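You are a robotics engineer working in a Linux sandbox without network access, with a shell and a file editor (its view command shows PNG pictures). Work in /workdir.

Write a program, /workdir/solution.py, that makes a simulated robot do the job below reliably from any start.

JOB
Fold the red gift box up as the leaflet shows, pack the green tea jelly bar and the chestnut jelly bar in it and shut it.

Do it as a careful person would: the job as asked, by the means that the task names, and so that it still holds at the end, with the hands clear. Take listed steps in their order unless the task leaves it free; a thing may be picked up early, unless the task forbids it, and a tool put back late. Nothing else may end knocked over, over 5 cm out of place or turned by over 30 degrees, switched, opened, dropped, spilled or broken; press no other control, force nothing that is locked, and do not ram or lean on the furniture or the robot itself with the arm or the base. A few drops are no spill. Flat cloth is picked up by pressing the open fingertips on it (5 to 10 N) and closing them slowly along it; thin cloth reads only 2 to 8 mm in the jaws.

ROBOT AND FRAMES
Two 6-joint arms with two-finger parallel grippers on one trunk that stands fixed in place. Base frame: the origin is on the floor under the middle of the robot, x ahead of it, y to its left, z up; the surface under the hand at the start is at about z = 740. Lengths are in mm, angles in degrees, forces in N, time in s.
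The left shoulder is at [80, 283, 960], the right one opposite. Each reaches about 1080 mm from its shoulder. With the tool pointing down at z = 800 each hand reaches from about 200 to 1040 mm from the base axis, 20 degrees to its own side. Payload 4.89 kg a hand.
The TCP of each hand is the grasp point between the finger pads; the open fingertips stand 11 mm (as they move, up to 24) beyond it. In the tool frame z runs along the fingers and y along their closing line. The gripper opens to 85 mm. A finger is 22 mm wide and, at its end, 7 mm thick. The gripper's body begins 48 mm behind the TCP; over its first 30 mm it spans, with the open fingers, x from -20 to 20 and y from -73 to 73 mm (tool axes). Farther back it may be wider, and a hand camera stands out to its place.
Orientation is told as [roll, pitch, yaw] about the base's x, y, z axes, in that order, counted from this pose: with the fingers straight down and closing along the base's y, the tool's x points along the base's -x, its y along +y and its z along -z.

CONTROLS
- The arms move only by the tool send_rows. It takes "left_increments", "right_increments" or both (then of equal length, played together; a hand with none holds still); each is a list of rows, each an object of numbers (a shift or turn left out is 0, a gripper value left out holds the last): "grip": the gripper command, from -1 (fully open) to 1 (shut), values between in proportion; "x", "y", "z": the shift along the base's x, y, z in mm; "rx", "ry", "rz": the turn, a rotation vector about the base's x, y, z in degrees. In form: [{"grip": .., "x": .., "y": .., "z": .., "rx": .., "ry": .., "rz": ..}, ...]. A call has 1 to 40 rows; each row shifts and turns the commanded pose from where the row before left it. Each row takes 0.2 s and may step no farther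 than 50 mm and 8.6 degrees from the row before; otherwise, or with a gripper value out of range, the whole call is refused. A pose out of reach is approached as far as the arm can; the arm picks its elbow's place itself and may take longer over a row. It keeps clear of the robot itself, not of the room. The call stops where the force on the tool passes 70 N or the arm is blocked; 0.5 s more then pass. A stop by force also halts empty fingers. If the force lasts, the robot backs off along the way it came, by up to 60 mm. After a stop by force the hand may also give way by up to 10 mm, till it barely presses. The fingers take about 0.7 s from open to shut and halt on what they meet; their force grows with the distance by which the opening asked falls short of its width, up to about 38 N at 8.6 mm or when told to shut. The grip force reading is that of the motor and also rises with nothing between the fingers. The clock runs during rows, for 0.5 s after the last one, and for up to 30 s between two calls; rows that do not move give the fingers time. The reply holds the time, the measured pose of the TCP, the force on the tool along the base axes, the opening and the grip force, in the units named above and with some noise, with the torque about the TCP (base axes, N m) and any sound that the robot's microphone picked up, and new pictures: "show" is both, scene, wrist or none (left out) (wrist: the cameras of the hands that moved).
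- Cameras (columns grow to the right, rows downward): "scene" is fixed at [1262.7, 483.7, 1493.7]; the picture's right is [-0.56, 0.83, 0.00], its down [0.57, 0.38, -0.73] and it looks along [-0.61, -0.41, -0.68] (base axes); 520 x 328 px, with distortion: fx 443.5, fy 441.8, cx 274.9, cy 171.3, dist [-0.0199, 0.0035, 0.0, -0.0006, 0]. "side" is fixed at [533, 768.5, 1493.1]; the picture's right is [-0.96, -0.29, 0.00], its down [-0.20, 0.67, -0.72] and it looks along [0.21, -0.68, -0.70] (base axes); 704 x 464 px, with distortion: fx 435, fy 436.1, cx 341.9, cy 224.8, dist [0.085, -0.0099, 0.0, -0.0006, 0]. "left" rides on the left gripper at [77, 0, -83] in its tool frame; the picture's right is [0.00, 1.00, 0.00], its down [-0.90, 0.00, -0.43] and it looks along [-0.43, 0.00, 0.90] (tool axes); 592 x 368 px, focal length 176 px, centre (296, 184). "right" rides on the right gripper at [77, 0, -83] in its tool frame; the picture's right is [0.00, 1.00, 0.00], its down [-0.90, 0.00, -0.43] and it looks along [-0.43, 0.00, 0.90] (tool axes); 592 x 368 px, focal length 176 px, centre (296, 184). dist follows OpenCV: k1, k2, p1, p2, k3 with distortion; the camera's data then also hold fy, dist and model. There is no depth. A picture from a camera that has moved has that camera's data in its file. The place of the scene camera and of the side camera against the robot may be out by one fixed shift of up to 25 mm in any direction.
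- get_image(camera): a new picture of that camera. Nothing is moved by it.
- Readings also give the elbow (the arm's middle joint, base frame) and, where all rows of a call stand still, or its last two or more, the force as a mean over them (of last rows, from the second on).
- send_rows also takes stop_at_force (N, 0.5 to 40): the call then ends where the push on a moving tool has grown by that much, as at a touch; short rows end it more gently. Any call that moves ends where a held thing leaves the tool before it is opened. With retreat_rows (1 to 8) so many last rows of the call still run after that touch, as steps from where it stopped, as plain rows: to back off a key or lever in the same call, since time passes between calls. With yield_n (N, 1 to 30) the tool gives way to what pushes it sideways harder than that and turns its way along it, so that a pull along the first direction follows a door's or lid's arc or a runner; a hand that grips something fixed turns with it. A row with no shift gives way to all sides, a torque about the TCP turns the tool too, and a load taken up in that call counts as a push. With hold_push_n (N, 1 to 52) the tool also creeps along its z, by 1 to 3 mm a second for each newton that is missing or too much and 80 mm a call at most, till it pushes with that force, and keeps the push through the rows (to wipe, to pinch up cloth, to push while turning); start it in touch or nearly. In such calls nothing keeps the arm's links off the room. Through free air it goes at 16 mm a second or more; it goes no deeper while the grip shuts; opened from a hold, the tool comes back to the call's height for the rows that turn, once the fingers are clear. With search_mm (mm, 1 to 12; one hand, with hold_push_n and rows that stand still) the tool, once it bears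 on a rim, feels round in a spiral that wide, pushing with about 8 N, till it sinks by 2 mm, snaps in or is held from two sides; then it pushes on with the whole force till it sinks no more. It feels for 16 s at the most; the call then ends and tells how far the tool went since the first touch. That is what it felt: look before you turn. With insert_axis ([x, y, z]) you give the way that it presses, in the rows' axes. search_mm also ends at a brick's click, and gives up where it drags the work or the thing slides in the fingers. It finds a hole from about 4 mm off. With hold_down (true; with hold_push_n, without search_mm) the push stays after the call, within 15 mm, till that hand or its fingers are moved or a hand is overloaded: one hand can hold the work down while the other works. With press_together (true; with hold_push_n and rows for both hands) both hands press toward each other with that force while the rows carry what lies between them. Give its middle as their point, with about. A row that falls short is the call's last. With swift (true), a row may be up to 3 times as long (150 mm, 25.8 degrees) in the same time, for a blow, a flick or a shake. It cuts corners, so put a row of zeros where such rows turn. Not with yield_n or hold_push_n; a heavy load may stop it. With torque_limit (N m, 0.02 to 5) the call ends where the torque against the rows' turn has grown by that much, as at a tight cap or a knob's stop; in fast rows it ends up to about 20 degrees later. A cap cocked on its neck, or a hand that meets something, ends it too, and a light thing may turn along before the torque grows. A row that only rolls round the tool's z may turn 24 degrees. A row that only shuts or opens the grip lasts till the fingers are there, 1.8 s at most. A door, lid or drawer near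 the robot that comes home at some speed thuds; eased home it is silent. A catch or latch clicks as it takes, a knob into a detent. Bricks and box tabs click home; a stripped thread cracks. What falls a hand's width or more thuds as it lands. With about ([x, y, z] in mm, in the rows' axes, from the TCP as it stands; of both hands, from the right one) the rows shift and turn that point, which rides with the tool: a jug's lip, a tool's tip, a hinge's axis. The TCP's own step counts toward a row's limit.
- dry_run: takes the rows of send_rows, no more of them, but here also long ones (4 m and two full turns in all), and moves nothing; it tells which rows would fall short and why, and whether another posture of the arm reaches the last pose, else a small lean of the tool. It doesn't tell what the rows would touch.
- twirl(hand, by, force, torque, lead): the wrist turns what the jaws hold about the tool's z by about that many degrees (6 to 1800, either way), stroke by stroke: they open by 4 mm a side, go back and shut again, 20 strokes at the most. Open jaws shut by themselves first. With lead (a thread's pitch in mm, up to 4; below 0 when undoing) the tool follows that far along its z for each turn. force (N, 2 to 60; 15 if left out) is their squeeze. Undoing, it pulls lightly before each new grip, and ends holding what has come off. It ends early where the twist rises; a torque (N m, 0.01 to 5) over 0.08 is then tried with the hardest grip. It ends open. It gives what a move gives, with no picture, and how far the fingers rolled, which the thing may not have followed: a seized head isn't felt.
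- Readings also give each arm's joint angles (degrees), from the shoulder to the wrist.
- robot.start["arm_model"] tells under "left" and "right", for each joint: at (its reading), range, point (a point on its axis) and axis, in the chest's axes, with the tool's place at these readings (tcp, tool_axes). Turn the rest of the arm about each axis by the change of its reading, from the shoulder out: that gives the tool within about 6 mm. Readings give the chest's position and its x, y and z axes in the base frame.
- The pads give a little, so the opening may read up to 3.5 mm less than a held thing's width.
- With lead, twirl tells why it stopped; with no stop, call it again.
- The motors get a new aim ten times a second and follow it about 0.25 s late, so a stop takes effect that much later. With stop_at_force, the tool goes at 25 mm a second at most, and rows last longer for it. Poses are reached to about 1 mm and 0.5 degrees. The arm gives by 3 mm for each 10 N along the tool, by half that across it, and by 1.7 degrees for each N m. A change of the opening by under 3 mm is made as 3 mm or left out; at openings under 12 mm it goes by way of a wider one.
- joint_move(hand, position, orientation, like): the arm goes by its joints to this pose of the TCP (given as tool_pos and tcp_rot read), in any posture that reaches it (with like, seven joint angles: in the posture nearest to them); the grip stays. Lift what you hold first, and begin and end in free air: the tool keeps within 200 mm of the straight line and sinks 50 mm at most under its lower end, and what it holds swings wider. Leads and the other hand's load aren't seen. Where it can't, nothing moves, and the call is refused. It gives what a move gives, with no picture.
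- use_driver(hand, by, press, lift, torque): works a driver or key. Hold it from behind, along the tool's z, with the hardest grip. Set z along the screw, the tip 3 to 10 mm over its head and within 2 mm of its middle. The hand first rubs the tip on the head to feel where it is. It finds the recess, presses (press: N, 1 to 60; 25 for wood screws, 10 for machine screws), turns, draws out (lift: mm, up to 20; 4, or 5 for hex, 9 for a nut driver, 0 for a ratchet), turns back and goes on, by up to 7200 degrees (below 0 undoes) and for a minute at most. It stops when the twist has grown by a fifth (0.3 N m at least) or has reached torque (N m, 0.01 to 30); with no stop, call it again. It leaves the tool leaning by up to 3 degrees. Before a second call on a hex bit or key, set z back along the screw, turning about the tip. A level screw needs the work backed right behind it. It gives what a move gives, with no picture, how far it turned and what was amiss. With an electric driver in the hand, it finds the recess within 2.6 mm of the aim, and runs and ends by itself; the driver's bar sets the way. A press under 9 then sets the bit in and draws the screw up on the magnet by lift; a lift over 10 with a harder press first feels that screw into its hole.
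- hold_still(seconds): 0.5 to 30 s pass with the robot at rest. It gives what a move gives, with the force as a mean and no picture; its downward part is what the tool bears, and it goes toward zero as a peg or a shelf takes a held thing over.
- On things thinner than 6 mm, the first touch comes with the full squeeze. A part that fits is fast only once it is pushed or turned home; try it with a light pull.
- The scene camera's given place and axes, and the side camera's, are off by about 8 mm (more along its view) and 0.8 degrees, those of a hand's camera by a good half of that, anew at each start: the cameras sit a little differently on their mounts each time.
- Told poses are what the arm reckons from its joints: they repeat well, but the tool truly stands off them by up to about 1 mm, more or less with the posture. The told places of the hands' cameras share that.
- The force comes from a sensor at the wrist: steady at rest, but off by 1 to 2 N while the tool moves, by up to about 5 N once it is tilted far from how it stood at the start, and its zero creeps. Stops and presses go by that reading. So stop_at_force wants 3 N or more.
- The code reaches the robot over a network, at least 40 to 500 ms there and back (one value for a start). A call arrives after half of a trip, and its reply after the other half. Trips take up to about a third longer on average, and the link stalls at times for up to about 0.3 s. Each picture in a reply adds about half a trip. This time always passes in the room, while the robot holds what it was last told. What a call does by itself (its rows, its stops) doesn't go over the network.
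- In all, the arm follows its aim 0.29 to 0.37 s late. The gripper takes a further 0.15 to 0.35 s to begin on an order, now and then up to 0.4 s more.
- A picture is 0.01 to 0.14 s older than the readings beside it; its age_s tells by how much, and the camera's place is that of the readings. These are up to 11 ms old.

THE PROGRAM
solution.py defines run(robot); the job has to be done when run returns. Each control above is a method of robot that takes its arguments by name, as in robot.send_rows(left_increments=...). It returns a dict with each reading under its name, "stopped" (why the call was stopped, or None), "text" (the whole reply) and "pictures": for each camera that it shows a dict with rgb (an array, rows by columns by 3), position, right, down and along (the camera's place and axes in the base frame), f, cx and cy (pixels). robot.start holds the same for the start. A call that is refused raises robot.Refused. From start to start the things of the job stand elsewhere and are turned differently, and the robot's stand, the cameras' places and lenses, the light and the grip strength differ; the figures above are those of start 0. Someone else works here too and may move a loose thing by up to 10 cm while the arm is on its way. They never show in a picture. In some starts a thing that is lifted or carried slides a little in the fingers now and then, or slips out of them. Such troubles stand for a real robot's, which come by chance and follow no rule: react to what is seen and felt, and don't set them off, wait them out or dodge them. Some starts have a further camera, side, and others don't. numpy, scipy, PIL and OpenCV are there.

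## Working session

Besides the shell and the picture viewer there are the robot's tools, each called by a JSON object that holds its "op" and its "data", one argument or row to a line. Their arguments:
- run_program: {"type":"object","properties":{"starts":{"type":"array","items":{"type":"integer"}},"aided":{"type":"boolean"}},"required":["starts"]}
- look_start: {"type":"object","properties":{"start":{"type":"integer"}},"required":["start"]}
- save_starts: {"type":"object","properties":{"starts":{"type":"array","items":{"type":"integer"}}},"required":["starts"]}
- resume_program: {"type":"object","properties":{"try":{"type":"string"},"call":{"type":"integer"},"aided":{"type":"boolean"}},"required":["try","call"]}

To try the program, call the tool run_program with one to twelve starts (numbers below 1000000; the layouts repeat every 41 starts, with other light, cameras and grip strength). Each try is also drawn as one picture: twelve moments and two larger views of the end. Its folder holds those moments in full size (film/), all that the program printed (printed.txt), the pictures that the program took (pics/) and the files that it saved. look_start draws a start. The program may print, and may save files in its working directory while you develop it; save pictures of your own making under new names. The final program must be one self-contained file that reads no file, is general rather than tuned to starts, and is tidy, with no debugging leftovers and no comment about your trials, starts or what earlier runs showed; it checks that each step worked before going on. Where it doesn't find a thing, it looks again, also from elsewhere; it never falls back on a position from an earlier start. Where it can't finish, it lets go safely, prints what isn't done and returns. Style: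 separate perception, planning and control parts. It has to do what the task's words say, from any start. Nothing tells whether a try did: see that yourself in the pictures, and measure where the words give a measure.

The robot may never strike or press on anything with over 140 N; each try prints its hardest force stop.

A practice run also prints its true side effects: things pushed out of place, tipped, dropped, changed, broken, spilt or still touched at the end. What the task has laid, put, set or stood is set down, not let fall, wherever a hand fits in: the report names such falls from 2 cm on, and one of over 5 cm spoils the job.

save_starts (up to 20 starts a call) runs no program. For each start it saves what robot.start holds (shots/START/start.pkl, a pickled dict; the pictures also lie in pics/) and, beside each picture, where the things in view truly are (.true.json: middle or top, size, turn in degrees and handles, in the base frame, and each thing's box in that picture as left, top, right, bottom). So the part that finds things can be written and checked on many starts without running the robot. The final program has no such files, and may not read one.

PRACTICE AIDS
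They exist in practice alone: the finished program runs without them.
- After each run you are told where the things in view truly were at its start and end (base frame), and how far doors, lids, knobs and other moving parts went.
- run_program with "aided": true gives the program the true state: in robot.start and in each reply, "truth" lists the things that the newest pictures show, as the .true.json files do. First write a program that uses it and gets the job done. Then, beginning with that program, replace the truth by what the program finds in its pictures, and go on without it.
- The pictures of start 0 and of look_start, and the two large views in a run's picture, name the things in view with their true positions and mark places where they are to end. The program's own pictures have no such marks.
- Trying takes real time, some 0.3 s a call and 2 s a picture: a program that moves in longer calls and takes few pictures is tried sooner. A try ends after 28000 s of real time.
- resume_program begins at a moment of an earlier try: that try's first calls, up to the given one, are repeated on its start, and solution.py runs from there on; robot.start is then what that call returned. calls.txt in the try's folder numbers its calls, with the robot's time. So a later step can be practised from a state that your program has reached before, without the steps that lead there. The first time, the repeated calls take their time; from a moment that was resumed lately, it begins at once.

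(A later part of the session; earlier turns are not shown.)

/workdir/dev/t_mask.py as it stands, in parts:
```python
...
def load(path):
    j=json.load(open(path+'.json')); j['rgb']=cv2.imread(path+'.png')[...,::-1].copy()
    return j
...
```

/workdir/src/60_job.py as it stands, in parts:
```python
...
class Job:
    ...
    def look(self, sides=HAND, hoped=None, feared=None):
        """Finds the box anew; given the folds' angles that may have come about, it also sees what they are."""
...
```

{"op": "run_program", "data": {
  "starts": [27,23,12,20,9,19,4,1],
  "aided": true
}}

```text
start 27: the program ran to its end; ended at 688 s after 348 calls; force stops 0; side effects: none; picture: runs/051_start27/film.png
truly, at the start (base frame, mm): red gift box middle [787.0, -135.0, 741.0], turned 92.0 degrees; green tea jelly bar middle [666.0, 162.0, 751.0], turned -159.0 degrees; red gift box inside top [786.0, -135.0, 742.0], turned 92.0 degrees; chestnut jelly bar middle [983.0, -408.0, 751.0], turned 154.0 degrees; red gift box left back ear middle [702.0, -255.0, 741.0], turned to 0.0 degrees (shut 90.0, open 0.0); red gift box left lid wing middle [610.0, -250.0, 741.0], turned to 0.0 degrees (shut 90.0, open 0.0); red gift box left side middle [792.0, -252.0, 741.0], turned to -0.0 degrees (shut 90.0, open 0.0); red gift box back wall middle [696.0, -139.0, 741.0], turned to -0.0 degrees (shut 90.0, open 0.0); red gift box left front ear middle [883.0, -248.0, 741.0], turned to -0.0 degrees (shut 90.0, open 0.0); red gift box lid middle [609.0, -142.0, 741.0], turned to 0.0 degrees (shut 90.0, open 0.0); red gift box right lid wing middle [602.0, -36.0, 741.0], turned to 0.0 degrees (shut 90.0, open 0.0); red gift box lid flap middle [526.0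, -146.0, 741.0], turned to -0.0 degrees (shut 90.0, open 0.0); red gift box right back ear middle [692.0, -22.0, 741.0], turned to 0.0 degrees (shut 90.0, open 0.0); red gift box front wall middle [878.0, -131.0, 741.0], turned to -0.0 degrees (shut 90.0, open 0.0); red gift box wall top middle [906.0, -130.0, 741.0], turned to -0.0 degrees (shut 90.0, open 0.0); red gift box inner wall middle [934.0, -129.0, 741.0], turned to -0.0 degrees (shut 90.0, open 0.0)
truly, at the end (base frame, mm): red gift box middle [562.0, -1.0, 741.0], turned -95.0 degrees; green tea jelly bar middle [570.0, 36.0, 753.0], turned -95.0 degrees; red gift box inside top [563.0, -1.0, 742.0], turned -95.0 degrees; chestnut jelly bar middle [561.0, -35.0, 753.0], turned 85.0 degrees; red gift box left back ear middle [629.0, 57.0, 767.0], turned to 89.6 degrees (shut 90.0, open 0.0); red gift box left lid wing middle [571.0, 87.0, 772.0], turned to 88.0 degrees (shut 90.0, open 0.0); red gift box left side middle [569.0, 90.0, 767.0], turned to 89.3 degrees (shut 90.0, open 0.0); red gift box right lid wing middle [557.0, -89.0, 772.0], turned to 88.0 degrees (shut 90.0, open 0.0); red gift box right side middle [554.0, -92.0, 767.0], turned to 89.3 degrees (shut 90.0, open 0.0); red gift box back wall middle [627.0, -6.0, 767.0], turned to 87.7 degrees (shut 90.0, open 0.0)
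truly, parts that move: red gift box left back ear turns from 90 (shut) to 0 (open) degrees: 0 at the start, -30.9 to 161.5 on the way, 89.6 at the end; red gift box left lid wing turns from 90 (shut) to 0 (open) degrees: 0 at the start, 0 to 88 on the way, 88 at the end; red gift box left side turns from 90 (shut) to 0 (open) degrees: -0 at the start, -0 to 89.3 on the way, 89.3 at the end; red gift box back wall turns from 90 (shut) to 0 (open) degrees: -0 at the start, -0.1 to 90.6 on the way, 87.7 at the end; red gift box left front ear turns from 90 (shut) to 0 (open) degrees: -0 at the start, -30.8 to 140.2 on the way, 89.6 at the end; red gift box lid turns from 90 (shut) to 0 (open) degrees: 0 at the start, -1.3 to 93 on the way, 93 at the end; red gift box right lid wing turns from 90 (shut) to 0 (open) degrees: 0 at the start, 0 to 90.1 on the way, 88 at the end; red gift box lid flap turns from 90 (shut) to 0 (open) degrees: -0 at the start, -0 to 108.5 on the way, 86.9 at the end
Backing off: the green tea jelly bar is not where it was

start 23: the program ran to its end; ended at 554 s after 297 calls; force stops 0; side effects: none; picture: runs/051_start23/film.png
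truly, at the start (base frame, mm): red gift box middle [588.0, -44.0, 741.0], turned 21.0 degrees; green tea jelly bar middle [537.0, 356.0, 751.0], turned 33.0 degrees; red gift box inside top [588.0, -43.0, 742.0], turned 21.0 degrees; chestnut jelly bar middle [690.0, -316.0, 751.0], turned -154.0 degrees; red gift box inner wall middle [640.0, -182.0, 741.0], turned to -0.0 degrees (shut 90.0, open 0.0); red gift box left front ear middle [511.0, -171.0, 741.0], turned to -0.0 degrees (shut 90.0, open 0.0); red gift box wall top middle [630.0, -156.0, 741.0], turned to -0.0 degrees (shut 90.0, open 0.0); red gift box front wall middle [620.0, -129.0, 741.0], turned to -0.0 degrees (shut 90.0, open 0.0); red gift box lid flap middle [496.0, 200.0, 741.0], turned to -0.0 degrees (shut 90.0, open 0.0); red gift box right lid wing middle [625.0, 163.0, 741.0], turned to 0.0 degrees (shut 90.0, open 0.0); red gift box left side middle [478.0, -86.0, 741.0], turned to -0.0 degrees (shut 90.0, open 0.0); red gift box lid middle [525.0, 122.0, 741.0], turned to 0.0 degrees (shut 90.0, open 0.0); red gift box right front ear middle [730.0, -89.0, 741.0], turned to -0.0 degrees (shut 90.0, open 0.0); red gift box right back ear middle [666.0, 81.0, 741.0], turned to 0.0 degrees (shut 90.0, open 0.0); red gift box back wall middle [556.0, 41.0, 741.0], turned to -0.0 degrees (shut 90.0, open 0.0); red gift box left lid wing middle [424.0, 87.0, 741.0], turned to 0.0 degrees (shut 90.0, open 0.0)
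truly, at the end (base frame, mm): red gift box middle [495.0, -5.0, 741.0], turned -93.0 degrees; green tea jelly bar middle [498.0, 32.0, 753.0], turned 88.0 degrees; red gift box inside top [497.0, -5.0, 742.0], turned -93.0 degrees; chestnut jelly bar middle [496.0, -40.0, 753.0], turned 87.0 degrees; red gift box right lid wing middle [493.0, -93.0, 773.0], turned to 88.0 degrees (shut 90.0, open 0.0); red gift box left lid wing middle [502.0, 83.0, 773.0], turned to 88.0 degrees (shut 90.0, open 0.0); red gift box right side middle [491.0, -96.0, 767.0], turned to 89.2 degrees (shut 90.0, open 0.0); red gift box right back ear middle [554.0, -72.0, 767.0], turned to 89.6 degrees (shut 90.0, open 0.0); red gift box left side middle [500.0, 86.0, 767.0], turned to 89.2 degrees (shut 90.0, open 0.0); red gift box left back ear middle [561.0, 55.0, 767.0], turned to 90.2 degrees (shut 90.0, open 0.0); red gift box lid middle [501.0, -5.0, 793.0], turned to 92.0 degrees (shut 90.0, open 0.0); red gift box left front ear middle [436.0, 60.0, 767.0], turned to 89.6 degrees (shut 90.0, open 0.0); red gift box back wall middle [561.0, -8.0, 767.0], turned to 88.2 degrees (shut 90.0, open 0.0); red gift box right front ear middle [430.0, -64.0, 767.0], turned to 89.6 degrees (shut 90.0, open 0.0); red gift box wall top middle [433.0, -2.0, 793.0], turned to 86.9 degrees (shut 90.0, open 0.0); red gift box lid flap middle [439.0, -2.0, 770.0], turned to 87.9 degrees (shut 90.0, open 0.0)
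truly, parts that move: red gift box inner wall turns from 90 (shut) to 0 (open) degrees: -0 at the start, -0 to 124.7 on the way, 92.3 at the end; red gift box left front ear turns from 90 (shut) to 0 (open) degrees: -0 at the start, -33.1 to 139.6 on the way, 89.6 at the end; red gift box wall top turns from 90 (shut) to 0 (open) degrees: -0 at the start, -0 to 88.6 on the way, 86.9 at the end; red gift box front wall turns from 90 (shut) to 0 (open) degrees: -0 at the start, -0 to 90.5 on the way, 89.5 at the end; red gift box lid flap turns from 90 (shut) to 0 (open) degrees: -0 at the start, -0 to 109.1 on the way, 87.9 at the end; red gift box right lid wing turns from 90 (shut) to 0 (open) degrees: 0 at the start, 0 to 90 on the way, 88 at the end; red gift box left side turns from 90 (shut) to 0 (open) degrees: -0 at the start, -0 to 90.8 on the way, 89.2 at the end; red gift box lid turns from 90 (shut) to 0 (open) degrees: 0 at the start, -1.6 to 92 on the way, 92 at the end

start 12: the program ran to its end; ended at 715 s after 333 calls; force stops 0; side effects: none; picture: runs/051_start12/film.png
truly, at the start (base frame, mm): red gift box middle [728.0, 47.0, 741.0], turned 116.0 degrees; green tea jelly bar middle [823.0, 298.0, 751.0], turned -172.0 degrees; red gift box inside top [727.0, 47.0, 742.0], turned 116.0 degrees; chestnut jelly bar middle [952.0, -231.0, 751.0], turned 1.0 degrees; red gift box right side middle [678.0, 153.0, 741.0], turned to -0.0 degrees (shut 90.0, open 0.0); red gift box left lid wing middle [611.0, -127.0, 741.0], turned to 0.0 degrees (shut 90.0, open 0.0); red gift box right front ear middle [760.0, 192.0, 741.0], turned to -0.0 degrees (shut 90.0, open 0.0); red gift box right back ear middle [597.0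, 114.0, 741.0], turned to 0.0 degrees (shut 90.0, open 0.0); red gift box lid flap middle [493.0, -65.0, 741.0], turned to -0.0 degrees (shut 90.0, open 0.0); red gift box left back ear middle [697.0, -97.0, 741.0], turned to 0.0 degrees (shut 90.0, open 0.0); red gift box lid middle [568.0, -29.0, 741.0], turned to 0.0 degrees (shut 90.0, open 0.0); red gift box right lid wing middle [519.0, 66.0, 741.0], turned to 0.0 degrees (shut 90.0, open 0.0); red gift box front wall middle [810.0, 86.0, 741.0], turned to -0.0 degrees (shut 90.0, open 0.0); red gift box back wall middle [646.0, 8.0, 741.0], turned to -0.0 degrees (shut 90.0, open 0.0); red gift box wall top middle [836.0, 99.0, 741.0], turned to -0.0 degrees (shut 90.0, open 0.0); red gift box inner wall middle [861.0, 111.0, 741.0], turned to -0.0 degrees (shut 90.0, open 0.0)
truly, at the end (base frame, mm): red gift box middle [564.0, -1.0, 741.0], turned -95.0 degrees; green tea jelly bar middle [571.0, 35.0, 753.0], turned -94.0 degrees; red gift box inside top [565.0, -2.0, 742.0], turned -95.0 degrees; chestnut jelly bar middle [561.0, -37.0, 753.0], turned -95.0 degrees; red gift box right back ear middle [621.0, -70.0, 767.0], turned to 89.6 degrees (shut 90.0, open 0.0); red gift box left back ear middle [631.0, 57.0, 767.0], turned to 89.6 degrees (shut 90.0, open 0.0); red gift box left lid wing middle [574.0, 86.0, 773.0], turned to 88.0 degrees (shut 90.0, open 0.0); red gift box right lid wing middle [559.0, -90.0, 773.0], turned to 88.0 degrees (shut 90.0, open 0.0); red gift box left side middle [571.0, 90.0, 767.0], turned to 89.3 degrees (shut 90.0, open 0.0); red gift box right side middle [556.0, -93.0, 767.0], turned to 89.3 degrees (shut 90.0, open 0.0); red gift box lid middle [569.0, -2.0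, 792.0], turned to 92.8 degrees (shut 90.0, open 0.0); red gift box back wall middle [629.0, -7.0, 767.0], turned to 87.7 degrees (shut 90.0, open 0.0)
truly, parts that move: red gift box right side turns from 90 (shut) to 0 (open) degrees: -0 at the start, -0 to 89.3 on the way, 89.3 at the end; red gift box left lid wing turns from 90 (shut) to 0 (open) degrees: 0 at the start, 0 to 88 on the way, 88 at the end; red gift box right front ear turns from 90 (shut) to 0 (open) degrees: -0 at the start, -28.7 to 141.8 on the way, 89.6 at the end; red gift box right back ear turns from 90 (shut) to 0 (open) degrees: 0 at the start, -28.5 to 95.6 on the way, 89.6 at the end; red gift box lid flap turns from 90 (shut) to 0 (open) degrees: -0 at the start, -0 to 106.4 on the way, 87.1 at the end; red gift box left back ear turns from 90 (shut) to 0 (open) degrees: 0 at the start, -34 to 89.6 on the way, 89.6 at the end; red gift box lid turns from 90 (shut) to 0 (open) degrees: 0 at the start, -1.5 to 92.8 on the way, 92.8 at the end; red gift box right lid wing turns from 90 (shut) to 0 (open) degrees: 0 at the start, 0 to 89.8 on the way, 88 at the end

start 20: the program ran to its end; ended at 675 s after 328 calls; force stops 0; side effects: none; picture: runs/051_start20/film.png
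truly, at the start (base frame, mm): red gift box middle [832.0, -123.0, 741.0], turned 58.0 degrees; green tea jelly bar middle [759.0, 221.0, 751.0], turned -156.0 degrees; red gift box inside top [831.0, -122.0, 742.0], turned 58.0 degrees; chestnut jelly bar middle [835.0, -398.0, 751.0], turned -157.0 degrees; red gift box lid flap middle [612.0, 17.0, 741.0], turned to -0.0 degrees (shut 90.0, open 0.0); red gift box lid middle [682.0, -28.0, 741.0], turned to 0.0 degrees (shut 90.0, open 0.0); red gift box right lid wing middle [737.0, 65.0, 741.0], turned to 0.0 degrees (shut 90.0, open 0.0); red gift box left side middle [770.0, -222.0, 741.0], turned to -0.0 degrees (shut 90.0, open 0.0); red gift box left back ear middle [694.0, -173.0, 741.0], turned to 0.0 degrees (shut 90.0, open 0.0); red gift box left lid wing middle [622.0, -116.0, 741.0], turned to 0.0 degrees (shut 90.0, open 0.0); red gift box left front ear middle [847.0, -270.0, 741.0], turned to -0.0 degrees (shut 90.0, open 0.0); red gift box back wall middle [756.0, -74.0, 741.0], turned to -0.0 degrees (shut 90.0, open 0.0); red gift box right back ear middle [819.0, 24.0, 741.0], turned to 0.0 degrees (shut 90.0, open 0.0); red gift box front wall middle [909.0, -171.0, 741.0], turned to -0.0 degrees (shut 90.0, open 0.0); red gift box wall top middle [933.0, -186.0, 741.0], turned to -0.0 degrees (shut 90.0, open 0.0)
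truly, at the end (base frame, mm): red gift box middle [564.0, -1.0, 741.0], turned -92.0 degrees; green tea jelly bar middle [567.0, 35.0, 753.0], turned -91.0 degrees; red gift box inside top [565.0, -1.0, 742.0], turned -92.0 degrees; chestnut jelly bar middle [564.0, -37.0, 753.0], turned 88.0 degrees; red gift box right back ear middle [624.0, -67.0, 767.0], turned to 89.6 degrees (shut 90.0, open 0.0); red gift box left back ear middle [628.0, 60.0, 767.0], turned to 89.6 degrees (shut 90.0, open 0.0); red gift box left lid wing middle [569.0, 87.0, 773.0], turned to 88.0 degrees (shut 90.0, open 0.0); red gift box right lid wing middle [564.0, -89.0, 773.0], turned to 88.0 degrees (shut 90.0, open 0.0); red gift box left side middle [567.0, 90.0, 767.0], turned to 89.3 degrees (shut 90.0, open 0.0); red gift box right side middle [561.0, -92.0, 767.0], turned to 89.3 degrees (shut 90.0, open 0.0); red gift box lid middle [569.0, -1.0, 792.0], turned to 92.9 degrees (shut 90.0, open 0.0); red gift box back wall middle [630.0, -3.0, 767.0], turned to 87.7 degrees (shut 90.0, open 0.0)
truly, parts that move: red gift box lid flap turns from 90 (shut) to 0 (open) degrees: -0 at the start, -0 to 105.1 on the way, 87 at the end; red gift box lid turns from 90 (shut) to 0 (open) degrees: 0 at the start, -1.5 to 92.9 on the way, 92.9 at the end; red gift box right lid wing turns from 90 (shut) to 0 (open) degrees: 0 at the start, 0 to 89.9 on the way, 88 at the end; red gift box left side turns from 90 (shut) to 0 (open) degrees: -0 at the start, -0 to 91.5 on the way, 89.3 at the end; red gift box left back ear turns from 90 (shut) to 0 (open) degrees: 0 at the start, -35.9 to 90.7 on the way, 89.6 at the end; red gift box left lid wing turns from 90 (shut) to 0 (open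) degrees: 0 at the start, 0 to 88 on the way, 88 at the end; red gift box left front ear turns from 90 (shut) to 0 (open) degrees: -0 at the start, -32.9 to 140.9 on the way, 89.6 at the end; red gift box back wall turns from 90 (shut) to 0 (open) degrees: -0 at the start, -0.7 to 90.6 on the way, 87.7 at the end

start 9: the program ran to its end; ended at 580 s after 311 calls; force stops 0; side effects: none; picture: runs/051_start9/film.png
truly, at the start (base frame, mm): red gift box middle [684.0, 161.0, 741.0], turned 135.0 degrees; green tea jelly bar middle [870.0, 488.0, 751.0], turned -130.0 degrees; red gift box inside top [683.0, 160.0, 742.0], turned 135.0 degrees; chestnut jelly bar middle [778.0, -169.0, 751.0], turned 121.0 degrees; red gift box left lid wing middle [630.0, -42.0, 741.0], turned to 0.0 degrees (shut 90.0, open 0.0); red gift box left back ear middle [702.0, 15.0, 741.0], turned to 0.0 degrees (shut 90.0, open 0.0); red gift box lid flap middle [498.0, -22.0, 741.0], turned to -0.0 degrees (shut 90.0, open 0.0); red gift box lid middle [557.0, 36.0, 741.0], turned to 0.0 degrees (shut 90.0, open 0.0); red gift box back wall middle [619.0, 97.0, 741.0], turned to -0.0 degrees (shut 90.0, open 0.0); red gift box left side middle [766.0, 78.0, 741.0], turned to -0.0 degrees (shut 90.0, open 0.0); red gift box right lid wing middle [480.0, 110.0, 741.0], turned to 0.0 degrees (shut 90.0, open 0.0); red gift box right front ear middle [667.0, 308.0, 741.0], turned to -0.0 degrees (shut 90.0, open 0.0); red gift box right side middle [602.0, 244.0, 741.0], turned to -0.0 degrees (shut 90.0, open 0.0); red gift box right back ear middle [538.0, 181.0, 741.0], turned to 0.0 degrees (shut 90.0, open 0.0); red gift box left front ear middle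 [831.0, 142.0, 741.0], turned to -0.0 degrees (shut 90.0, open 0.0); red gift box front wall middle [748.0, 225.0, 741.0], turned to -0.0 degrees (shut 90.0, open 0.0)
truly, at the end (base frame, mm): red gift box middle [564.0, -2.0, 741.0], turned -93.0 degrees; green tea jelly bar middle [569.0, 35.0, 753.0], turned -93.0 degrees; red gift box inside top [565.0, -2.0, 742.0], turned -93.0 degrees; chestnut jelly bar middle [566.0, -37.0, 753.0], turned 86.0 degrees; red gift box left lid wing middle [572.0, 86.0, 772.0], turned to 88.0 degrees (shut 90.0, open 0.0); red gift box right back ear middle [622.0, -69.0, 767.0], turned to 89.5 degrees (shut 90.0, open 0.0); red gift box right lid wing middle [561.0, -90.0, 772.0], turned to 88.0 degrees (shut 90.0, open 0.0); red gift box left side middle [569.0, 89.0, 767.0], turned to 89.4 degrees (shut 90.0, open 0.0); red gift box left back ear middle [630.0, 58.0, 767.0], turned to 89.5 degrees (shut 90.0, open 0.0); red gift box right side middle [558.0, -93.0, 767.0], turned to 89.4 degrees (shut 90.0, open 0.0); red gift box lid middle [569.0, -2.0, 792.0], turned to 93.5 degrees (shut 90.0, open 0.0); red gift box back wall middle [629.0, -6.0, 767.0], turned to 87.8 degrees (shut 90.0, open 0.0); red gift box left front ear middle [505.0, 64.0, 767.0], turned to 89.6 degrees (shut 90.0, open 0.0); red gift box right front ear middle [498.0, -60.0, 767.0], turned to 89.6 degrees (shut 90.0, open 0.0); red gift box wall top middle [501.0, 2.0, 793.0], turned to 85.7 degrees (shut 90.0, open 0.0)
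truly, parts that move: red gift box left lid wing turns from 90 (shut) to 0 (open) degrees: 0 at the start, 0 to 88 on the way, 88 at the end; red gift box left back ear turns from 90 (shut) to 0 (open) degrees: 0 at the start, -35.5 to 89.5 on the way, 89.5 at the end; red gift box lid flap turns from 90 (shut) to 0 (open) degrees: -0 at the start, -0 to 107.4 on the way, 86.4 at the end; red gift box lid turns from 90 (shut) to 0 (open) degrees: 0 at the start, -1.4 to 93.5 on the way, 93.5 at the end; red gift box back wall turns from 90 (shut) to 0 (open) degrees: -0 at the start, -0.3 to 90.6 on the way, 87.8 at the end; red gift box left side turns from 90 (shut) to 0 (open) degrees: -0 at the start, -0 to 89.5 on the way, 89.4 at the end; red gift box right lid wing turns from 90 (shut) to 0 (open) degrees: 0 at the start, 0 to 90 on the way, 88 at the end; red gift box right front ear turns from 90 (shut) to 0 (open) degrees: -0 at the start, -32.9 to 138.4 on the way, 89.6 at the end

start 19: the program ran to its end; ended at 716 s after 341 calls; force stops 0; side effects: none; picture: runs/051_start19/film.png
truly, at the start (base frame, mm): red gift box middle [721.0, 146.0, 741.0], turned 100.0 degrees; green tea jelly bar middle [813.0, 426.0, 751.0], turned -7.0 degrees; red gift box inside top [719.0, 146.0, 742.0], turned 100.0 degrees; chestnut jelly bar middle [758.0, -68.0, 751.0], turned -157.0 degrees; red gift box right back ear middle [612.0, 246.0, 741.0], turned to 0.0 degrees (shut 90.0, open 0.0); red gift box right lid wing middle [524.0, 222.0, 741.0], turned to 0.0 degrees (shut 90.0, open 0.0); red gift box right side middle [701.0, 262.0, 741.0], turned to -0.0 degrees (shut 90.0, open 0.0); red gift box left lid wing middle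 [560.0, 10.0, 741.0], turned to 0.0 degrees (shut 90.0, open 0.0); red gift box right front ear middle [791.0, 276.0, 741.0], turned to -0.0 degrees (shut 90.0, open 0.0); red gift box left back ear middle [651.0, 16.0, 741.0], turned to 0.0 degrees (shut 90.0, open 0.0); red gift box back wall middle [631.0, 131.0, 741.0], turned to -0.0 degrees (shut 90.0, open 0.0); red gift box lid middle [545.0, 117.0, 741.0], turned to 0.0 degrees (shut 90.0, open 0.0); red gift box lid flap middle [464.0, 103.0, 741.0], turned to -0.0 degrees (shut 90.0, open 0.0); red gift box left side middle [740.0, 31.0, 741.0], turned to -0.0 degrees (shut 90.0, open 0.0); red gift box front wall middle [810.0, 161.0, 741.0], turned to -0.0 degrees (shut 90.0, open 0.0); red gift box wall top middle [838.0, 166.0, 741.0], turned to -0.0 degrees (shut 90.0, open 0.0)
truly, at the end (base frame, mm): red gift box middle [564.0, -1.0, 741.0], turned -92.0 degrees; green tea jelly bar middle [562.0, 35.0, 753.0], turned 88.0 degrees; red gift box inside top [565.0, -1.0, 742.0], turned -92.0 degrees; chestnut jelly bar middle [559.0, -34.0, 753.0], turned 88.0 degrees; red gift box left lid wing middle [570.0, 88.0, 773.0], turned to 88.0 degrees (shut 90.0, open 0.0); red gift box right lid wing middle [562.0, -89.0, 773.0], turned to 88.0 degrees (shut 90.0, open 0.0); red gift box right back ear middle [623.0, -67.0, 767.0], turned to 89.5 degrees (shut 90.0, open 0.0); red gift box left back ear middle [629.0, 60.0, 767.0], turned to 89.5 degrees (shut 90.0, open 0.0); red gift box left side middle [567.0, 91.0, 767.0], turned to 89.2 degrees (shut 90.0, open 0.0); red gift box right side middle [560.0, -92.0, 767.0], turned to 89.2 degrees (shut 90.0, open 0.0); red gift box lid middle [569.0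, -1.0, 793.0], turned to 92.4 degrees (shut 90.0, open 0.0); red gift box back wall middle [629.0, -3.0, 767.0], turned to 87.7 degrees (shut 90.0, open 0.0); red gift box left front ear middle [504.0, 64.0, 767.0], turned to 89.6 degrees (shut 90.0, open 0.0); red gift box right front ear middle [499.0, -60.0, 767.0], turned to 89.6 degrees (shut 90.0, open 0.0); red gift box wall top middle [501.0, 2.0, 793.0], turned to 85.8 degrees (shut 90.0, open 0.0)
truly, parts that move: red gift box right back ear turns from 90 (shut) to 0 (open) degrees: 0 at the start, -33.7 to 95.5 on the way, 89.5 at the end; red gift box right lid wing turns from 90 (shut) to 0 (open) degrees: 0 at the start, 0 to 90.1 on the way, 88 at the end; red gift box right side turns from 90 (shut) to 0 (open) degrees: -0 at the start, -0 to 91.5 on the way, 89.2 at the end; red gift box left lid wing turns from 90 (shut) to 0 (open) degrees: 0 at the start, 0 to 88 on the way, 88 at the end; red gift box right front ear turns from 90 (shut) to 0 (open) degrees: -0 at the start, -32.3 to 140.1 on the way, 89.6 at the end; red gift box left back ear turns from 90 (shut) to 0 (open) degrees: 0 at the start, -32.9 to 89.5 on the way, 89.5 at the end; red gift box back wall turns from 90 (shut) to 0 (open) degrees: -0 at the start, -0.1 to 90.6 on the way, 87.7 at the end; red gift box lid turns from 90 (shut) to 0 (open) degrees: 0 at the start, -1.5 to 92.4 on the way, 92.4 at the end

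start 4: the program ran to its end; ended at 636 s after 328 calls; force stops 0; side effects: none; picture: runs/051_start4/film.png
truly, at the start (base frame, mm): red gift box middle [791.0, 100.0, 741.0], turned 93.0 degrees; green tea jelly bar middle [771.0, 308.0, 751.0], turned 107.0 degrees; red gift box inside top [790.0, 100.0, 742.0], turned 93.0 degrees; chestnut jelly bar middle [803.0, -213.0, 751.0], turned -154.0 degrees; red gift box right back ear middle [695.0, 212.0, 741.0], turned to 0.0 degrees (shut 90.0, open 0.0); red gift box right side middle [785.0, 217.0, 741.0], turned to -0.0 degrees (shut 90.0, open 0.0); red gift box right lid wing middle [605.0, 197.0, 741.0], turned to 0.0 degrees (shut 90.0, open 0.0); red gift box right front ear middle [876.0, 222.0, 741.0], turned to -0.0 degrees (shut 90.0, open 0.0); red gift box left lid wing middle [617.0, -17.0, 741.0], turned to 0.0 degrees (shut 90.0, open 0.0); red gift box back wall middle [701.0, 95.0, 741.0], turned to -0.0 degrees (shut 90.0, open 0.0); red gift box left back ear middle [708.0, -21.0, 741.0], turned to 0.0 degrees (shut 90.0, open 0.0); red gift box lid middle [614.0, 90.0, 741.0], turned to 0.0 degrees (shut 90.0, open 0.0); red gift box front wall middle [882.0, 106.0, 741.0], turned to -0.0 degrees (shut 90.0, open 0.0); red gift box lid flap middle [531.0, 86.0, 741.0], turned to -0.0 degrees (shut 90.0, open 0.0); red gift box wall top middle [910.0, 107.0, 741.0], turned to -0.0 degrees (shut 90.0, open 0.0); red gift box left side middle [798.0, -16.0, 741.0], turned to -0.0 degrees (shut 90.0, open 0.0)
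truly, at the end (base frame, mm): red gift box middle [564.0, -2.0, 741.0], turned -94.0 degrees; green tea jelly bar middle [568.0, 33.0, 753.0], turned 86.0 degrees; red gift box inside top [565.0, -2.0, 742.0], turned -94.0 degrees; chestnut jelly bar middle [565.0, -38.0, 753.0], turned 86.0 degrees; red gift box right back ear middle [621.0, -69.0, 767.0], turned to 89.9 degrees (shut 90.0, open 0.0); red gift box left back ear middle [630.0, 57.0, 767.0], turned to 89.9 degrees (shut 90.0, open 0.0); red gift box left lid wing middle [572.0, 86.0, 773.0], turned to 88.0 degrees (shut 90.0, open 0.0); red gift box right lid wing middle [560.0, -90.0, 773.0], turned to 88.0 degrees (shut 90.0, open 0.0); red gift box left side middle [570.0, 89.0, 767.0], turned to 89.2 degrees (shut 90.0, open 0.0); red gift box right side middle [557.0, -93.0, 767.0], turned to 89.2 degrees (shut 90.0, open 0.0); red gift box lid middle [569.0, -2.0, 792.0], turned to 92.3 degrees (shut 90.0, open 0.0); red gift box back wall middle [629.0, -6.0, 767.0], turned to 88.0 degrees (shut 90.0, open 0.0)
truly, parts that move: red gift box right back ear turns from 90 (shut) to 0 (open) degrees: 0 at the start, -34.7 to 94.8 on the way, 89.9 at the end; red gift box right side turns from 90 (shut) to 0 (open) degrees: -0 at the start, -0 to 89.2 on the way, 89.2 at the end; red gift box right lid wing turns from 90 (shut) to 0 (open) degrees: 0 at the start, 0 to 89.8 on the way, 88 at the end; red gift box right front ear turns from 90 (shut) to 0 (open) degrees: -0 at the start, -32.7 to 167.7 on the way, 89.6 at the end; red gift box left lid wing turns from 90 (shut) to 0 (open) degrees: 0 at the start, 0 to 88 on the way, 88 at the end; red gift box back wall turns from 90 (shut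) to 0 (open) degrees: -0 at the start, -0.1 to 90.6 on the way, 88 at the end; red gift box left back ear turns from 90 (shut) to 0 (open) degrees: 0 at the start, -31.7 to 89.9 on the way, 89.9 at the end; red gift box lid turns from 90 (shut) to 0 (open) degrees: 0 at the start, -1.4 to 92.3 on the way, 92.3 at the end

start 1: the program ran to its end; ended at 639 s after 338 calls; force stops 0; side effects: none; picture: runs/051_start1/film.png
truly, at the start (base frame, mm): red gift box middle [577.0, -79.0, 741.0], turned 119.0 degrees; green tea jelly bar middle [592.0, 279.0, 751.0], turned -162.0 degrees; red gift box inside top [576.0, -79.0, 742.0], turned 119.0 degrees; chestnut jelly bar middle [812.0, -312.0, 751.0], turned 91.0 degrees; red gift box left back ear middle [555.0, -224.0, 741.0], turned to 0.0 degrees (shut 90.0, open 0.0); red gift box left side middle [634.0, -181.0, 741.0], turned to -0.0 degrees (shut 90.0, open 0.0); red gift box left lid wing middle [470.0, -260.0, 741.0], turned to 0.0 degrees (shut 90.0, open 0.0); red gift box back wall middle [498.0, -122.0, 741.0], turned to -0.0 degrees (shut 90.0, open 0.0); red gift box lid middle [422.0, -164.0, 741.0], turned to 0.0 degrees (shut 90.0, open 0.0); red gift box left front ear middle [714.0, -137.0, 741.0], turned to -0.0 degrees (shut 90.0, open 0.0); red gift box lid flap middle [349.0, -204.0, 741.0], turned to -0.0 degrees (shut 90.0, open 0.0); red gift box front wall middle [657.0, -35.0, 741.0], turned to -0.0 degrees (shut 90.0, open 0.0); red gift box right front ear middle [602.0, 68.0, 741.0], turned to -0.0 degrees (shut 90.0, open 0.0); red gift box wall top middle [682.0, -21.0, 741.0], turned to -0.0 degrees (shut 90.0, open 0.0); red gift box right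 back ear middle [442.0, -19.0, 741.0], turned to 0.0 degrees (shut 90.0, open 0.0); red gift box right lid wing middle [367.0, -72.0, 741.0], turned to 0.0 degrees (shut 90.0, open 0.0)
truly, at the end (base frame, mm): red gift box middle [519.0, -7.0, 741.0], turned -100.0 degrees; green tea jelly bar middle [518.0, 28.0, 753.0], turned -100.0 degrees; red gift box inside top [520.0, -7.0, 742.0], turned -100.0 degrees; chestnut jelly bar middle [510.0, -40.0, 753.0], turned 82.0 degrees; red gift box left lid wing middle [534.0, 80.0, 784.0], turned to 87.7 degrees (shut 90.0, open 0.0); red gift box right lid wing middle [504.0, -94.0, 784.0], turned to 87.7 degrees (shut 90.0, open 0.0); red gift box left side middle [534.0, 83.0, 767.0], turned to 89.1 degrees (shut 90.0, open 0.0); red gift box lid middle [526.0, -8.0, 802.0], turned to 83.8 degrees (shut 90.0, open 0.0); red gift box right side middle [504.0, -97.0, 767.0], turned to 89.1 degrees (shut 90.0, open 0.0); red gift box right back ear middle [570.0, -80.0, 767.0], turned to 89.4 degrees (shut 90.0, open 0.0); red gift box left front ear middle [468.0, 65.0, 767.0], turned to 89.6 degrees (shut 90.0, open 0.0); red gift box left back ear middle [591.0, 45.0, 767.0], turned to 89.4 degrees (shut 90.0, open 0.0); red gift box wall top middle [457.0, 3.0, 793.0], turned to 86.3 degrees (shut 90.0, open 0.0); red gift box lid flap middle [464.0, 2.0, 790.0], turned to 93.4 degrees (shut 90.0, open 0.0); red gift box right front ear middle [447.0, -58.0, 767.0], turned to 89.6 degrees (shut 90.0, open 0.0); red gift box back wall middle [584.0, -18.0, 767.0], turned to 87.2 degrees (shut 90.0, open 0.0)
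truly, parts that move: red gift box left back ear turns from 90 (shut) to 0 (open) degrees: 0 at the start, -36 to 110.2 on the way, 89.4 at the end; red gift box left side turns from 90 (shut) to 0 (open) degrees: -0 at the start, -0 to 91.5 on the way, 89.1 at the end; red gift box left lid wing turns from 90 (shut) to 0 (open) degrees: 0 at the start, 0 to 87.8 on the way, 87.7 at the end; red gift box back wall turns from 90 (shut) to 0 (open) degrees: -0 at the start, -1.2 to 91.2 on the way, 87.2 at the end; red gift box lid turns from 90 (shut) to 0 (open) degrees: 0 at the start, -1.5 to 85.6 on the way, 83.8 at the end; red gift box left front ear turns from 90 (shut) to 0 (open) degrees: -0 at the start, -33.1 to 140.8 on the way, 89.6 at the end; red gift box lid flap turns from 90 (shut) to 0 (open) degrees: -0 at the start, -0 to 146.8 on the way, 93.4 at the end; red gift box front wall turns from 90 (shut) to 0 (open) degrees: -0 at the start, -0.1 to 90.6 on the way, 89.5 at the end
FAILED 13 shut the lid it did not work in several tries call 338
```

```bash
cd /workdir && awk '/== 11/{f=1} f' runs/051_start1/log.txt | grep -v get_image | cut -c1-260 | awk '/== 13/{g=1} g||!/^[0-9]/'
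```

```text
== 11 pack the green tea jelly bar after call 246 t=461.0
  look249 [564.  -4.] -94.0 a=0.90 err[-1.  1.] 0.0 
  bar252 green [588.2 311.7] -90.0 a=0.80 err[-3.8 -0.3] -0.0
  bar254 green [587.5 311.8] -90.0 a=0.82 err[-4.5 -0.2] -0.0
  look265 [564.1  -3.8] -94.0 a=0.89 err[-0.9  1.2] 0.0 
  bar268 green [572.6  30.8] -93.7 a=2.43 err[-1.4 -0.2] 0.3
== 12 pack the chestnut jelly bar after call 268 t=495.8
  look271 [564.  -4.] -94.0 a=0.89 err[-1.  1.] 0.0 
  bar274 yellow [ 810.1 -311.2] -88.6 a=0.84 err[-1.9  0.8] 0.4
  bar276 yellow [ 809.1 -311.7] -89.1 a=0.75 err[-2.9  0.3] -0.1
  look287 [564.2  -4. ] -94.0 a=0.88 err[-0.8  1. ] -0.0 
  bar290 green [572.7  32.1] -93.2 a=1.20 err[-1.3  1.1] 0.8
  bar290 yellow [565.1 -38.8] -93.5 a=1.46 err[-0.9  0.2] 0.5
== 13 shut the lid after call 290 t=533.7
291 t=537.5 l[14] [584.3, 117.2, 975.1] F[1.0, 0.8, -1.0] g0.0/23.9 r[14] [584.3, -126.7, 975.0] F[-0.9, -0.7, -0.1] g0.0/25.4 
  look293 [563.9  -3.9] -94.0 a=0.89 err[-1.1  1.1] 0.0 
294 t=542.1 l[17] [456.6, -56.1, 783.2] F[0.5, 0.6, -0.3] g0.0/24.4 r[17] [706.3, -165.2, 762.7] F[-1.4, -2.5, 0.1] g0.0/24.6 
295 t=543.1 l[2] [472.8, -57.3, 783.4] F[-0.1, 0.5, -0.2] g0.0/24.5 (r F[-1.3, -2.3, -0.1]) 
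296 t=550.0 (l F[-41.7, 9.8, -6.2]) r[31] [572.4, -99.0, 875.5] F[48.4, -10.7, 47.3] g0.0/24.9 
297 t=552.7 l[10] [470.7, 9.2, 871.5] F[0.7, 0.8, -0.6] g0.0/24.3 (r F[-0.8, -2.6, -0.2]) 
298 t=554.8 l[7] [499.6, 7.4, 839.7] F[-2.5, -0.6, -1.5] g0.0/24.3 (r F[2.6, -2.3, 5.6]) 
299 t=556.6 l[6] [490.1, 7.9, 819.2] F[-1.2, 1.5, -2.2] g0.0/24.2 r[6] [546.0, -91.9, 835.8] F[1.6, -3.9, 10.2] g0.0/24.4 
300 t=557.9 l[3] [457.1, 10.5, 906.8] F[0.2, 0.4, -0.6] g0.0/24.4 (r F[0.0, -2.7, 0.4]) 
301 t=560.9 (l F[-0.4, 0.5, -0.5]) r[12] [540.6, -91.6, 813.8] F[-1.7, -1.7, 2.8] g0.0/25.4 stopped in row 12 (right hand): F
302 t=562.8 (l F[-0.3, 0.7, -0.7]) r[6] [540.8, -92.0, 903.6] F[-1.5, -2.3, -0.3] g0.0/25.3 
303 t=566.3 l[14] [583.1, 116.6, 975.3] F[1.1, 0.1, -1.4] g0.0/23.9 r[14] [584.5, -127.7, 974.4] F[-0.7, -0.9, -0.2] g0.0/24.2 
  look305 none BW=89/49 LID=91/43 FL=88/60
  look305 none BW=48/49 LID=34/43 FL=48/60
  look305 none BW=24/49 LID=-0/43 FL=58/60
306 t=571.7 l[14] [573.4, 220.1, 1128.4] F[0.2, 0.1, -1.3] g85.1/0.2 r[14] [572.9, -220.3, 1129.1] F[0.2, 0.7, 1.3] g85.1/0.1 
  look308 none BW=89/49 LID=91/43 FL=88/60
  look308 [516.   -6.8] -99.5 a=0.97 err[-3.   0.2] 0.5 BW=51/49 LID=40/43 FL=68/60
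  look308 none BW=24/49 LID=-0/43 FL=58/60
309 t=577.8 l[14] [536.4, 112.0, 975.0] F[1.1, 1.1, -0.9] g0.0/23.1 r[14] [536.2, -132.7, 975.7] F[-0.8, -1.6, 0.1] g0.0/24.8 
  look311 [517.7  -6.2] -99.6 a=0.90 err[-1.3  0.8] 0.4 
312 t=582.4 l[17] [406.1, -47.5, 783.2] F[0.1, 0.3, 0.0] g0.0/23.1 r[17] [630.8, -178.0, 799.0] F[-2.0, -2.6, 0.6] g0.0/24.8 
313 t=583.5 l[2] [421.5, -51.8, 783.0] F[-0.4, 1.1, 0.4] g0.0/23.5 (r F[-2.0, -2.6, 0.6]) 
314 t=590.5 (l F[-0.2, 1.3, 0.0]) r[32] [502.3, -93.6, 855.3] F[-1.4, -2.1, 0.4] g0.0/24.9 
315 t=593.2 l[10] [426.2, 15.8, 871.5] F[0.2, 0.7, -0.2] g0.0/23.3 (r F[-1.6, -2.5, 0.3]) 
316 t=595.3 l[7] [455.1, 11.5, 839.6] F[-0.4, 0.9, -0.6] g0.0/23.0 (r F[-1.7, -3.0, 1.0]) 
317 t=597.1 l[6] [445.8, 13.0, 820.2] F[0.1, 0.1, -0.1] g0.0/20.9 r[6] [490.2, -91.1, 833.3] F[-1.3, -2.1, 0.7] g0.0/24.7 
318 t=599.3 l[3] [414.0, 18.0, 906.5] F[0.8, 1.2, -0.9] g0.0/23.5 (r F[-1.8, -2.4, 0.3]) 
319 t=601.4 (l F[0.8, 1.1, -0.9]) r[12] [487.6, -90.8, 823.9] F[-1.1, -1.8, 1.6] g0.0/25.1 stopped in row 8 (right hand): F
320 t=603.3 (l F[0.7, 1.0, -1.1]) r[6] [487.7, -91.2, 913.3] F[-1.5, -2.8, 0.1] g0.0/25.3 
321 t=606.8 l[14] [537.2, 111.9, 974.8] F[1.0, 0.2, -1.7] g0.0/23.3 r[14] [537.9, -131.7, 974.5] F[-0.7, -1.1, 0.1] g0.0/24.7 
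  look323 [517.3  -6.2] -99.7 a=0.98 err[-1.7  0.8] 0.3 BW=85/87 LID=80/79 FL=88/95
  look323 none BW=48/87 LID=34/79 FL=48/95
  look323 none BW=51/87 LID=40/79 FL=68/95
324 t=610.0 l[3] [536.9, 113.1, 974.8] F[0.5, 0.3, -1.2] g0.0/23.4 r[3] [536.9, -131.4, 975.5] F[-0.4, -1.2, 0.0] g0.0/24.7 
  look326 [517.4  -6.2] -99.7 a=0.96 err[-1.6  0.8] 0.3 
327 t=614.5 l[17] [406.0, -47.2, 784.1] F[0.4, 1.0, -0.2] g0.0/23.1 r[17] [594.7, -172.4, 831.0] F[-1.5, -2.3, 0.3] g0.0/24.6 
328 t=615.5 l[2] [420.2, -50.8, 783.2] F[0.1, 1.1, 0.1] g0.0/23.3 (r F[-1.5, -2.4, 0.5]) 
329 t=622.6 (l F[0.3, 1.1, 0.1]) r[32] [501.8, -93.2, 855.4] F[-1.2, -2.7, 0.2] g0.0/25.1 
330 t=625.3 l[10] [425.2, 15.7, 871.4] F[0.4, -0.1, -0.3] g0.0/23.6 (r F[-1.4, -2.7, 0.0]) 
331 t=627.4 l[7] [455.2, 11.6, 839.6] F[-0.6, 0.7, 0.8] g0.0/23.4 (r F[-1.5, -2.7, 0.2]) 
332 t=629.4 l[6] [446.3, 12.8, 824.9] F[-0.4, 1.2, 11.5] g0.0/20.8 r[6] [489.5, -92.1, 832.9] F[-1.8, -3.2, 0.3] g0.0/24.8 
333 t=630.7 l[3] [412.7, 18.8, 906.7] F[0.3, 1.1, -0.5] g0.0/23.7 (r F[-1.2, -2.9, 0.1]) 
334 t=632.9 (l F[0.2, 0.9, -0.4]) r[12] [487.2, -91.1, 823.8] F[-0.7, -2.4, 2.1] g0.0/25.2 stopped in row 8 (right hand): F
335 t=634.7 (l F[-0.1, 0.7, -0.1]) r[6] [487.0, -91.5, 913.8] F[-1.1, -2.7, -0.2] g0.0/24.6 
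336 t=638.2 l[14] [536.7, 112.7, 974.6] F[1.1, 0.7, -1.2] g0.0/23.3 r[14] [537.7, -131.9, 974.8] F[-0.2, -0.9, 0.8] g0.0/24.5 
  look338 [517.7  -6.3] -99.6 a=1.00 err[-1.3  0.7] 0.4 BW=86/87 LID=84/84 FL=88/93
  look338 none BW=48/87 LID=34/84 FL=48/93
  look338 [517.9  -6.3] -99.6 a=1.00 err[-1.1  0.7] 0.4 BW=86/87 LID=84/84 FL=88/93
FAILED it did not work in several tries
```

View /workdir/runs/051_start1/film.png

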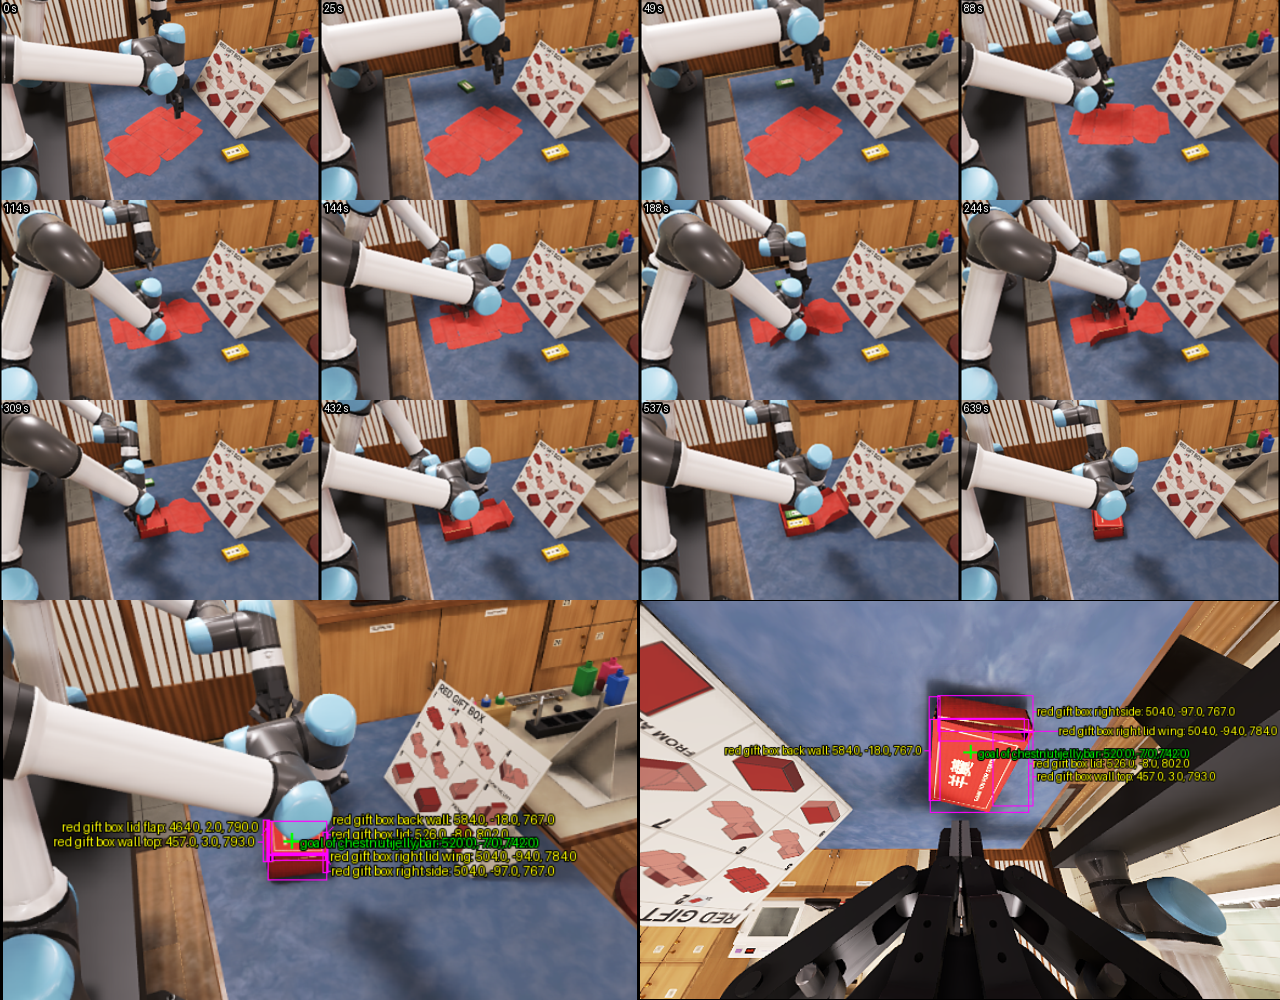

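```bash
cd /workdir && cat > /tmp/t.py <<'E'
import pickle,glob,re,sys
for run in sorted(glob.glob('runs/05[01]_start*')+glob.glob('runs/04[68]_start*')):
    log=open(run+'/log.txt').read().split('\n')
    i=[k for k,l in enumerate(log) if l.startswith('== 13')]
    if not i: continue
    rest=log[i[0]:]
    n=[int(re.match(r'\s+look(\d+)',l).group(1)) for l in rest if l.startswith('  look')][0]
    d=pickle.load(open(f'{run}/look{n:03d}.pkl','rb'))
    T=d['truth']
    g=lambda k: f"{T[k]['now']:.0f}" if k in T else '-'
    rows=[l for l in rest if re.match(r'\d+ t=',l)]
    print(run[5:],' '.join(f"{s}={g(k)}/{d['folds'].get(k,0):.0f}" for s,k in (('BW','back wall'),('LID','lid'),('LW','left wing'),('RW','right wing'),('LB','left back ear'),('RB','right back ear'),('LS','left side'),('RS','right side'),('FL','flap'))), re.findall(r'F\[.*?\]',rows[3]), [l for l in rest if l.startswith('  look')][0].split('err')[-1])
E
python /tmp/t.py
```

```text
048_start1 BW=26/24 LID=-2/-1 LW=86/90 RW=86/91 LB=90/92 RB=88/92 LS=89/88 RS=90/90 FL=57/59 ['F[-41.6, 8.9, -6.6]', 'F[46.5, -9.8, 47.4]'] [-0.4  1.4] -0.4 
048_start16 BW=26/25 LID=-1/0 LW=87/90 RW=86/92 LB=90/91 RB=89/92 LS=89/88 RS=89/92 FL=57/58 ['F[-0.5, 0.1, -0.8]', 'F[-1.1, -3.2, 3.4]'] [-1.3 -0.7] -0.1 
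048_start25 BW=28/26 LID=-1/1 LW=87/92 RW=87/92 LB=88/92 RB=89/91 LS=89/88 RS=89/91 FL=57/58 ['F[-3.1, -0.5, -0.9]', 'F[-0.8, -2.8, 2.2]'] [0.9 0.9] 0.2 
048_start35 BW=27/27 LID=-1/-2 LW=87/90 RW=87/91 LB=90/90 RB=88/92 LS=89/88 RS=89/91 FL=57/59 ['F[-1.5, -1.2, 1.5]', 'F[1.6, 0.2, -1.0]'] [-0.3 -0.7] -0.5 
048_start8 BW=27/25 LID=-1/0 LW=87/92 RW=87/92 LB=90/92 RB=88/90 LS=89/90 RS=89/90 FL=57/58 ['F[-1.7, 0.0, 0.7]', 'F[0.1, -0.7, 0.8]'] [0.  0.5] -0.1 
050_start13 BW=28/26 LID=-1/0 LW=87/91 RW=87/91 LB=89/92 RB=89/91 LS=89/89 RS=89/91 FL=57/58 ['F[-0.8, 1.0, 0.6]', 'F[4.4, -1.5, 0.6]'] [-0.8 -1. ] 0.3 
050_start19 BW=28/27 LID=-1/0 LW=87/92 RW=87/92 LB=90/92 RB=89/92 LS=89/91 RS=89/92 FL=57/59 ['F[-4.4, -1.0, 0.3]', 'F[0.5, 0.2, -2.4]'] [-0.6  1.4] -0.1 
050_start24 BW=29/30 LID=-1/-2 LW=87/91 RW=87/92 LB=90/92 RB=90/91 LS=89/88 RS=89/91 FL=58/60 ['F[-3.1, 0.2, 0.7]', 'F[3.2, 1.0, 2.4]'] [1.2 0.1] -0.1 
050_start32 BW=28/26 LID=-1/1 LW=87/92 RW=87/91 LB=89/92 RB=89/92 LS=89/88 RS=89/91 FL=57/57 ['F[-2.6, -0.5, 0.4]', 'F[4.1, 0.8, -0.6]'] [-0.   0.2] 0.7 
051_start1 BW=26/24 LID=-2/-0 LW=87/90 RW=86/91 LB=89/92 RB=89/90 LS=89/88 RS=89/89 FL=57/58 ['F[-41.7, 9.8, -6.2]', 'F[48.4, -10.7, 47.3]'] [-1.1  1.1] 0.0 
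051_start12 BW=28/27 LID=-1/-1 LW=87/91 RW=87/91 LB=89/89 RB=89/91 LS=89/90 RS=89/90 FL=56/58 ['F[-1.4, 0.2, 3.0]', 'F[-0.1, 0.0, 0.7]'] [ 0.8 -0.3] 0.0 
051_start19 BW=28/26 LID=-1/0 LW=87/92 RW=87/92 LB=88/92 RB=89/92 LS=89/91 RS=89/92 FL=57/58 ['F[-3.9, -0.6, -0.4]', 'F[0.2, 0.3, -2.4]'] [-0.6  0.5] 0.2 
051_start20 BW=28/27 LID=-1/-0 LW=87/91 RW=87/91 LB=90/91 RB=89/92 LS=89/89 RS=89/91 FL=57/58 ['F[-1.8, -1.3, -1.0]', 'F[-2.7, 0.0, -0.3]'] [-0.3 -0.9] 0.4 
051_start23 BW=25/24 LID=-2/-0 LW=86/91 RW=86/91 LB=89/92 RB=88/92 LS=89/87 RS=89/90 FL=57/58 ['F[-0.9, 2.0, 1.3]', 'F[-1.4, 0.0, 2.7]'] [-0.4 -0. ] 0.3 
051_start27 BW=28/26 LID=-1/1 LW=86/92 RW=87/92 LB=89/89 RB=88/92 LS=89/89 RS=89/91 FL=57/58 ['F[-2.6, 0.1, 0.6]', 'F[-0.9, -1.0, -2.5]'] [ 0.8 -0.3] 0.3 
051_start4 BW=27/25 LID=-1/0 LW=87/92 RW=87/92 LB=89/89 RB=88/89 LS=89/88 RS=89/91 FL=57/58 ['F[-1.7, 0.4, 0.5]', 'F[0.9, -1.2, -0.3]'] [-0.9 -0.5] -0.3 
051_start9 BW=28/27 LID=-1/-1 LW=87/91 RW=87/91 LB=89/89 RB=89/80 LS=89/89 RS=89/90 FL=57/58 ['F[-1.4, -1.4, 3.2]', 'F[0.0, 1.9, 0.4]'] [-0.7  0.3] 0.3 
```

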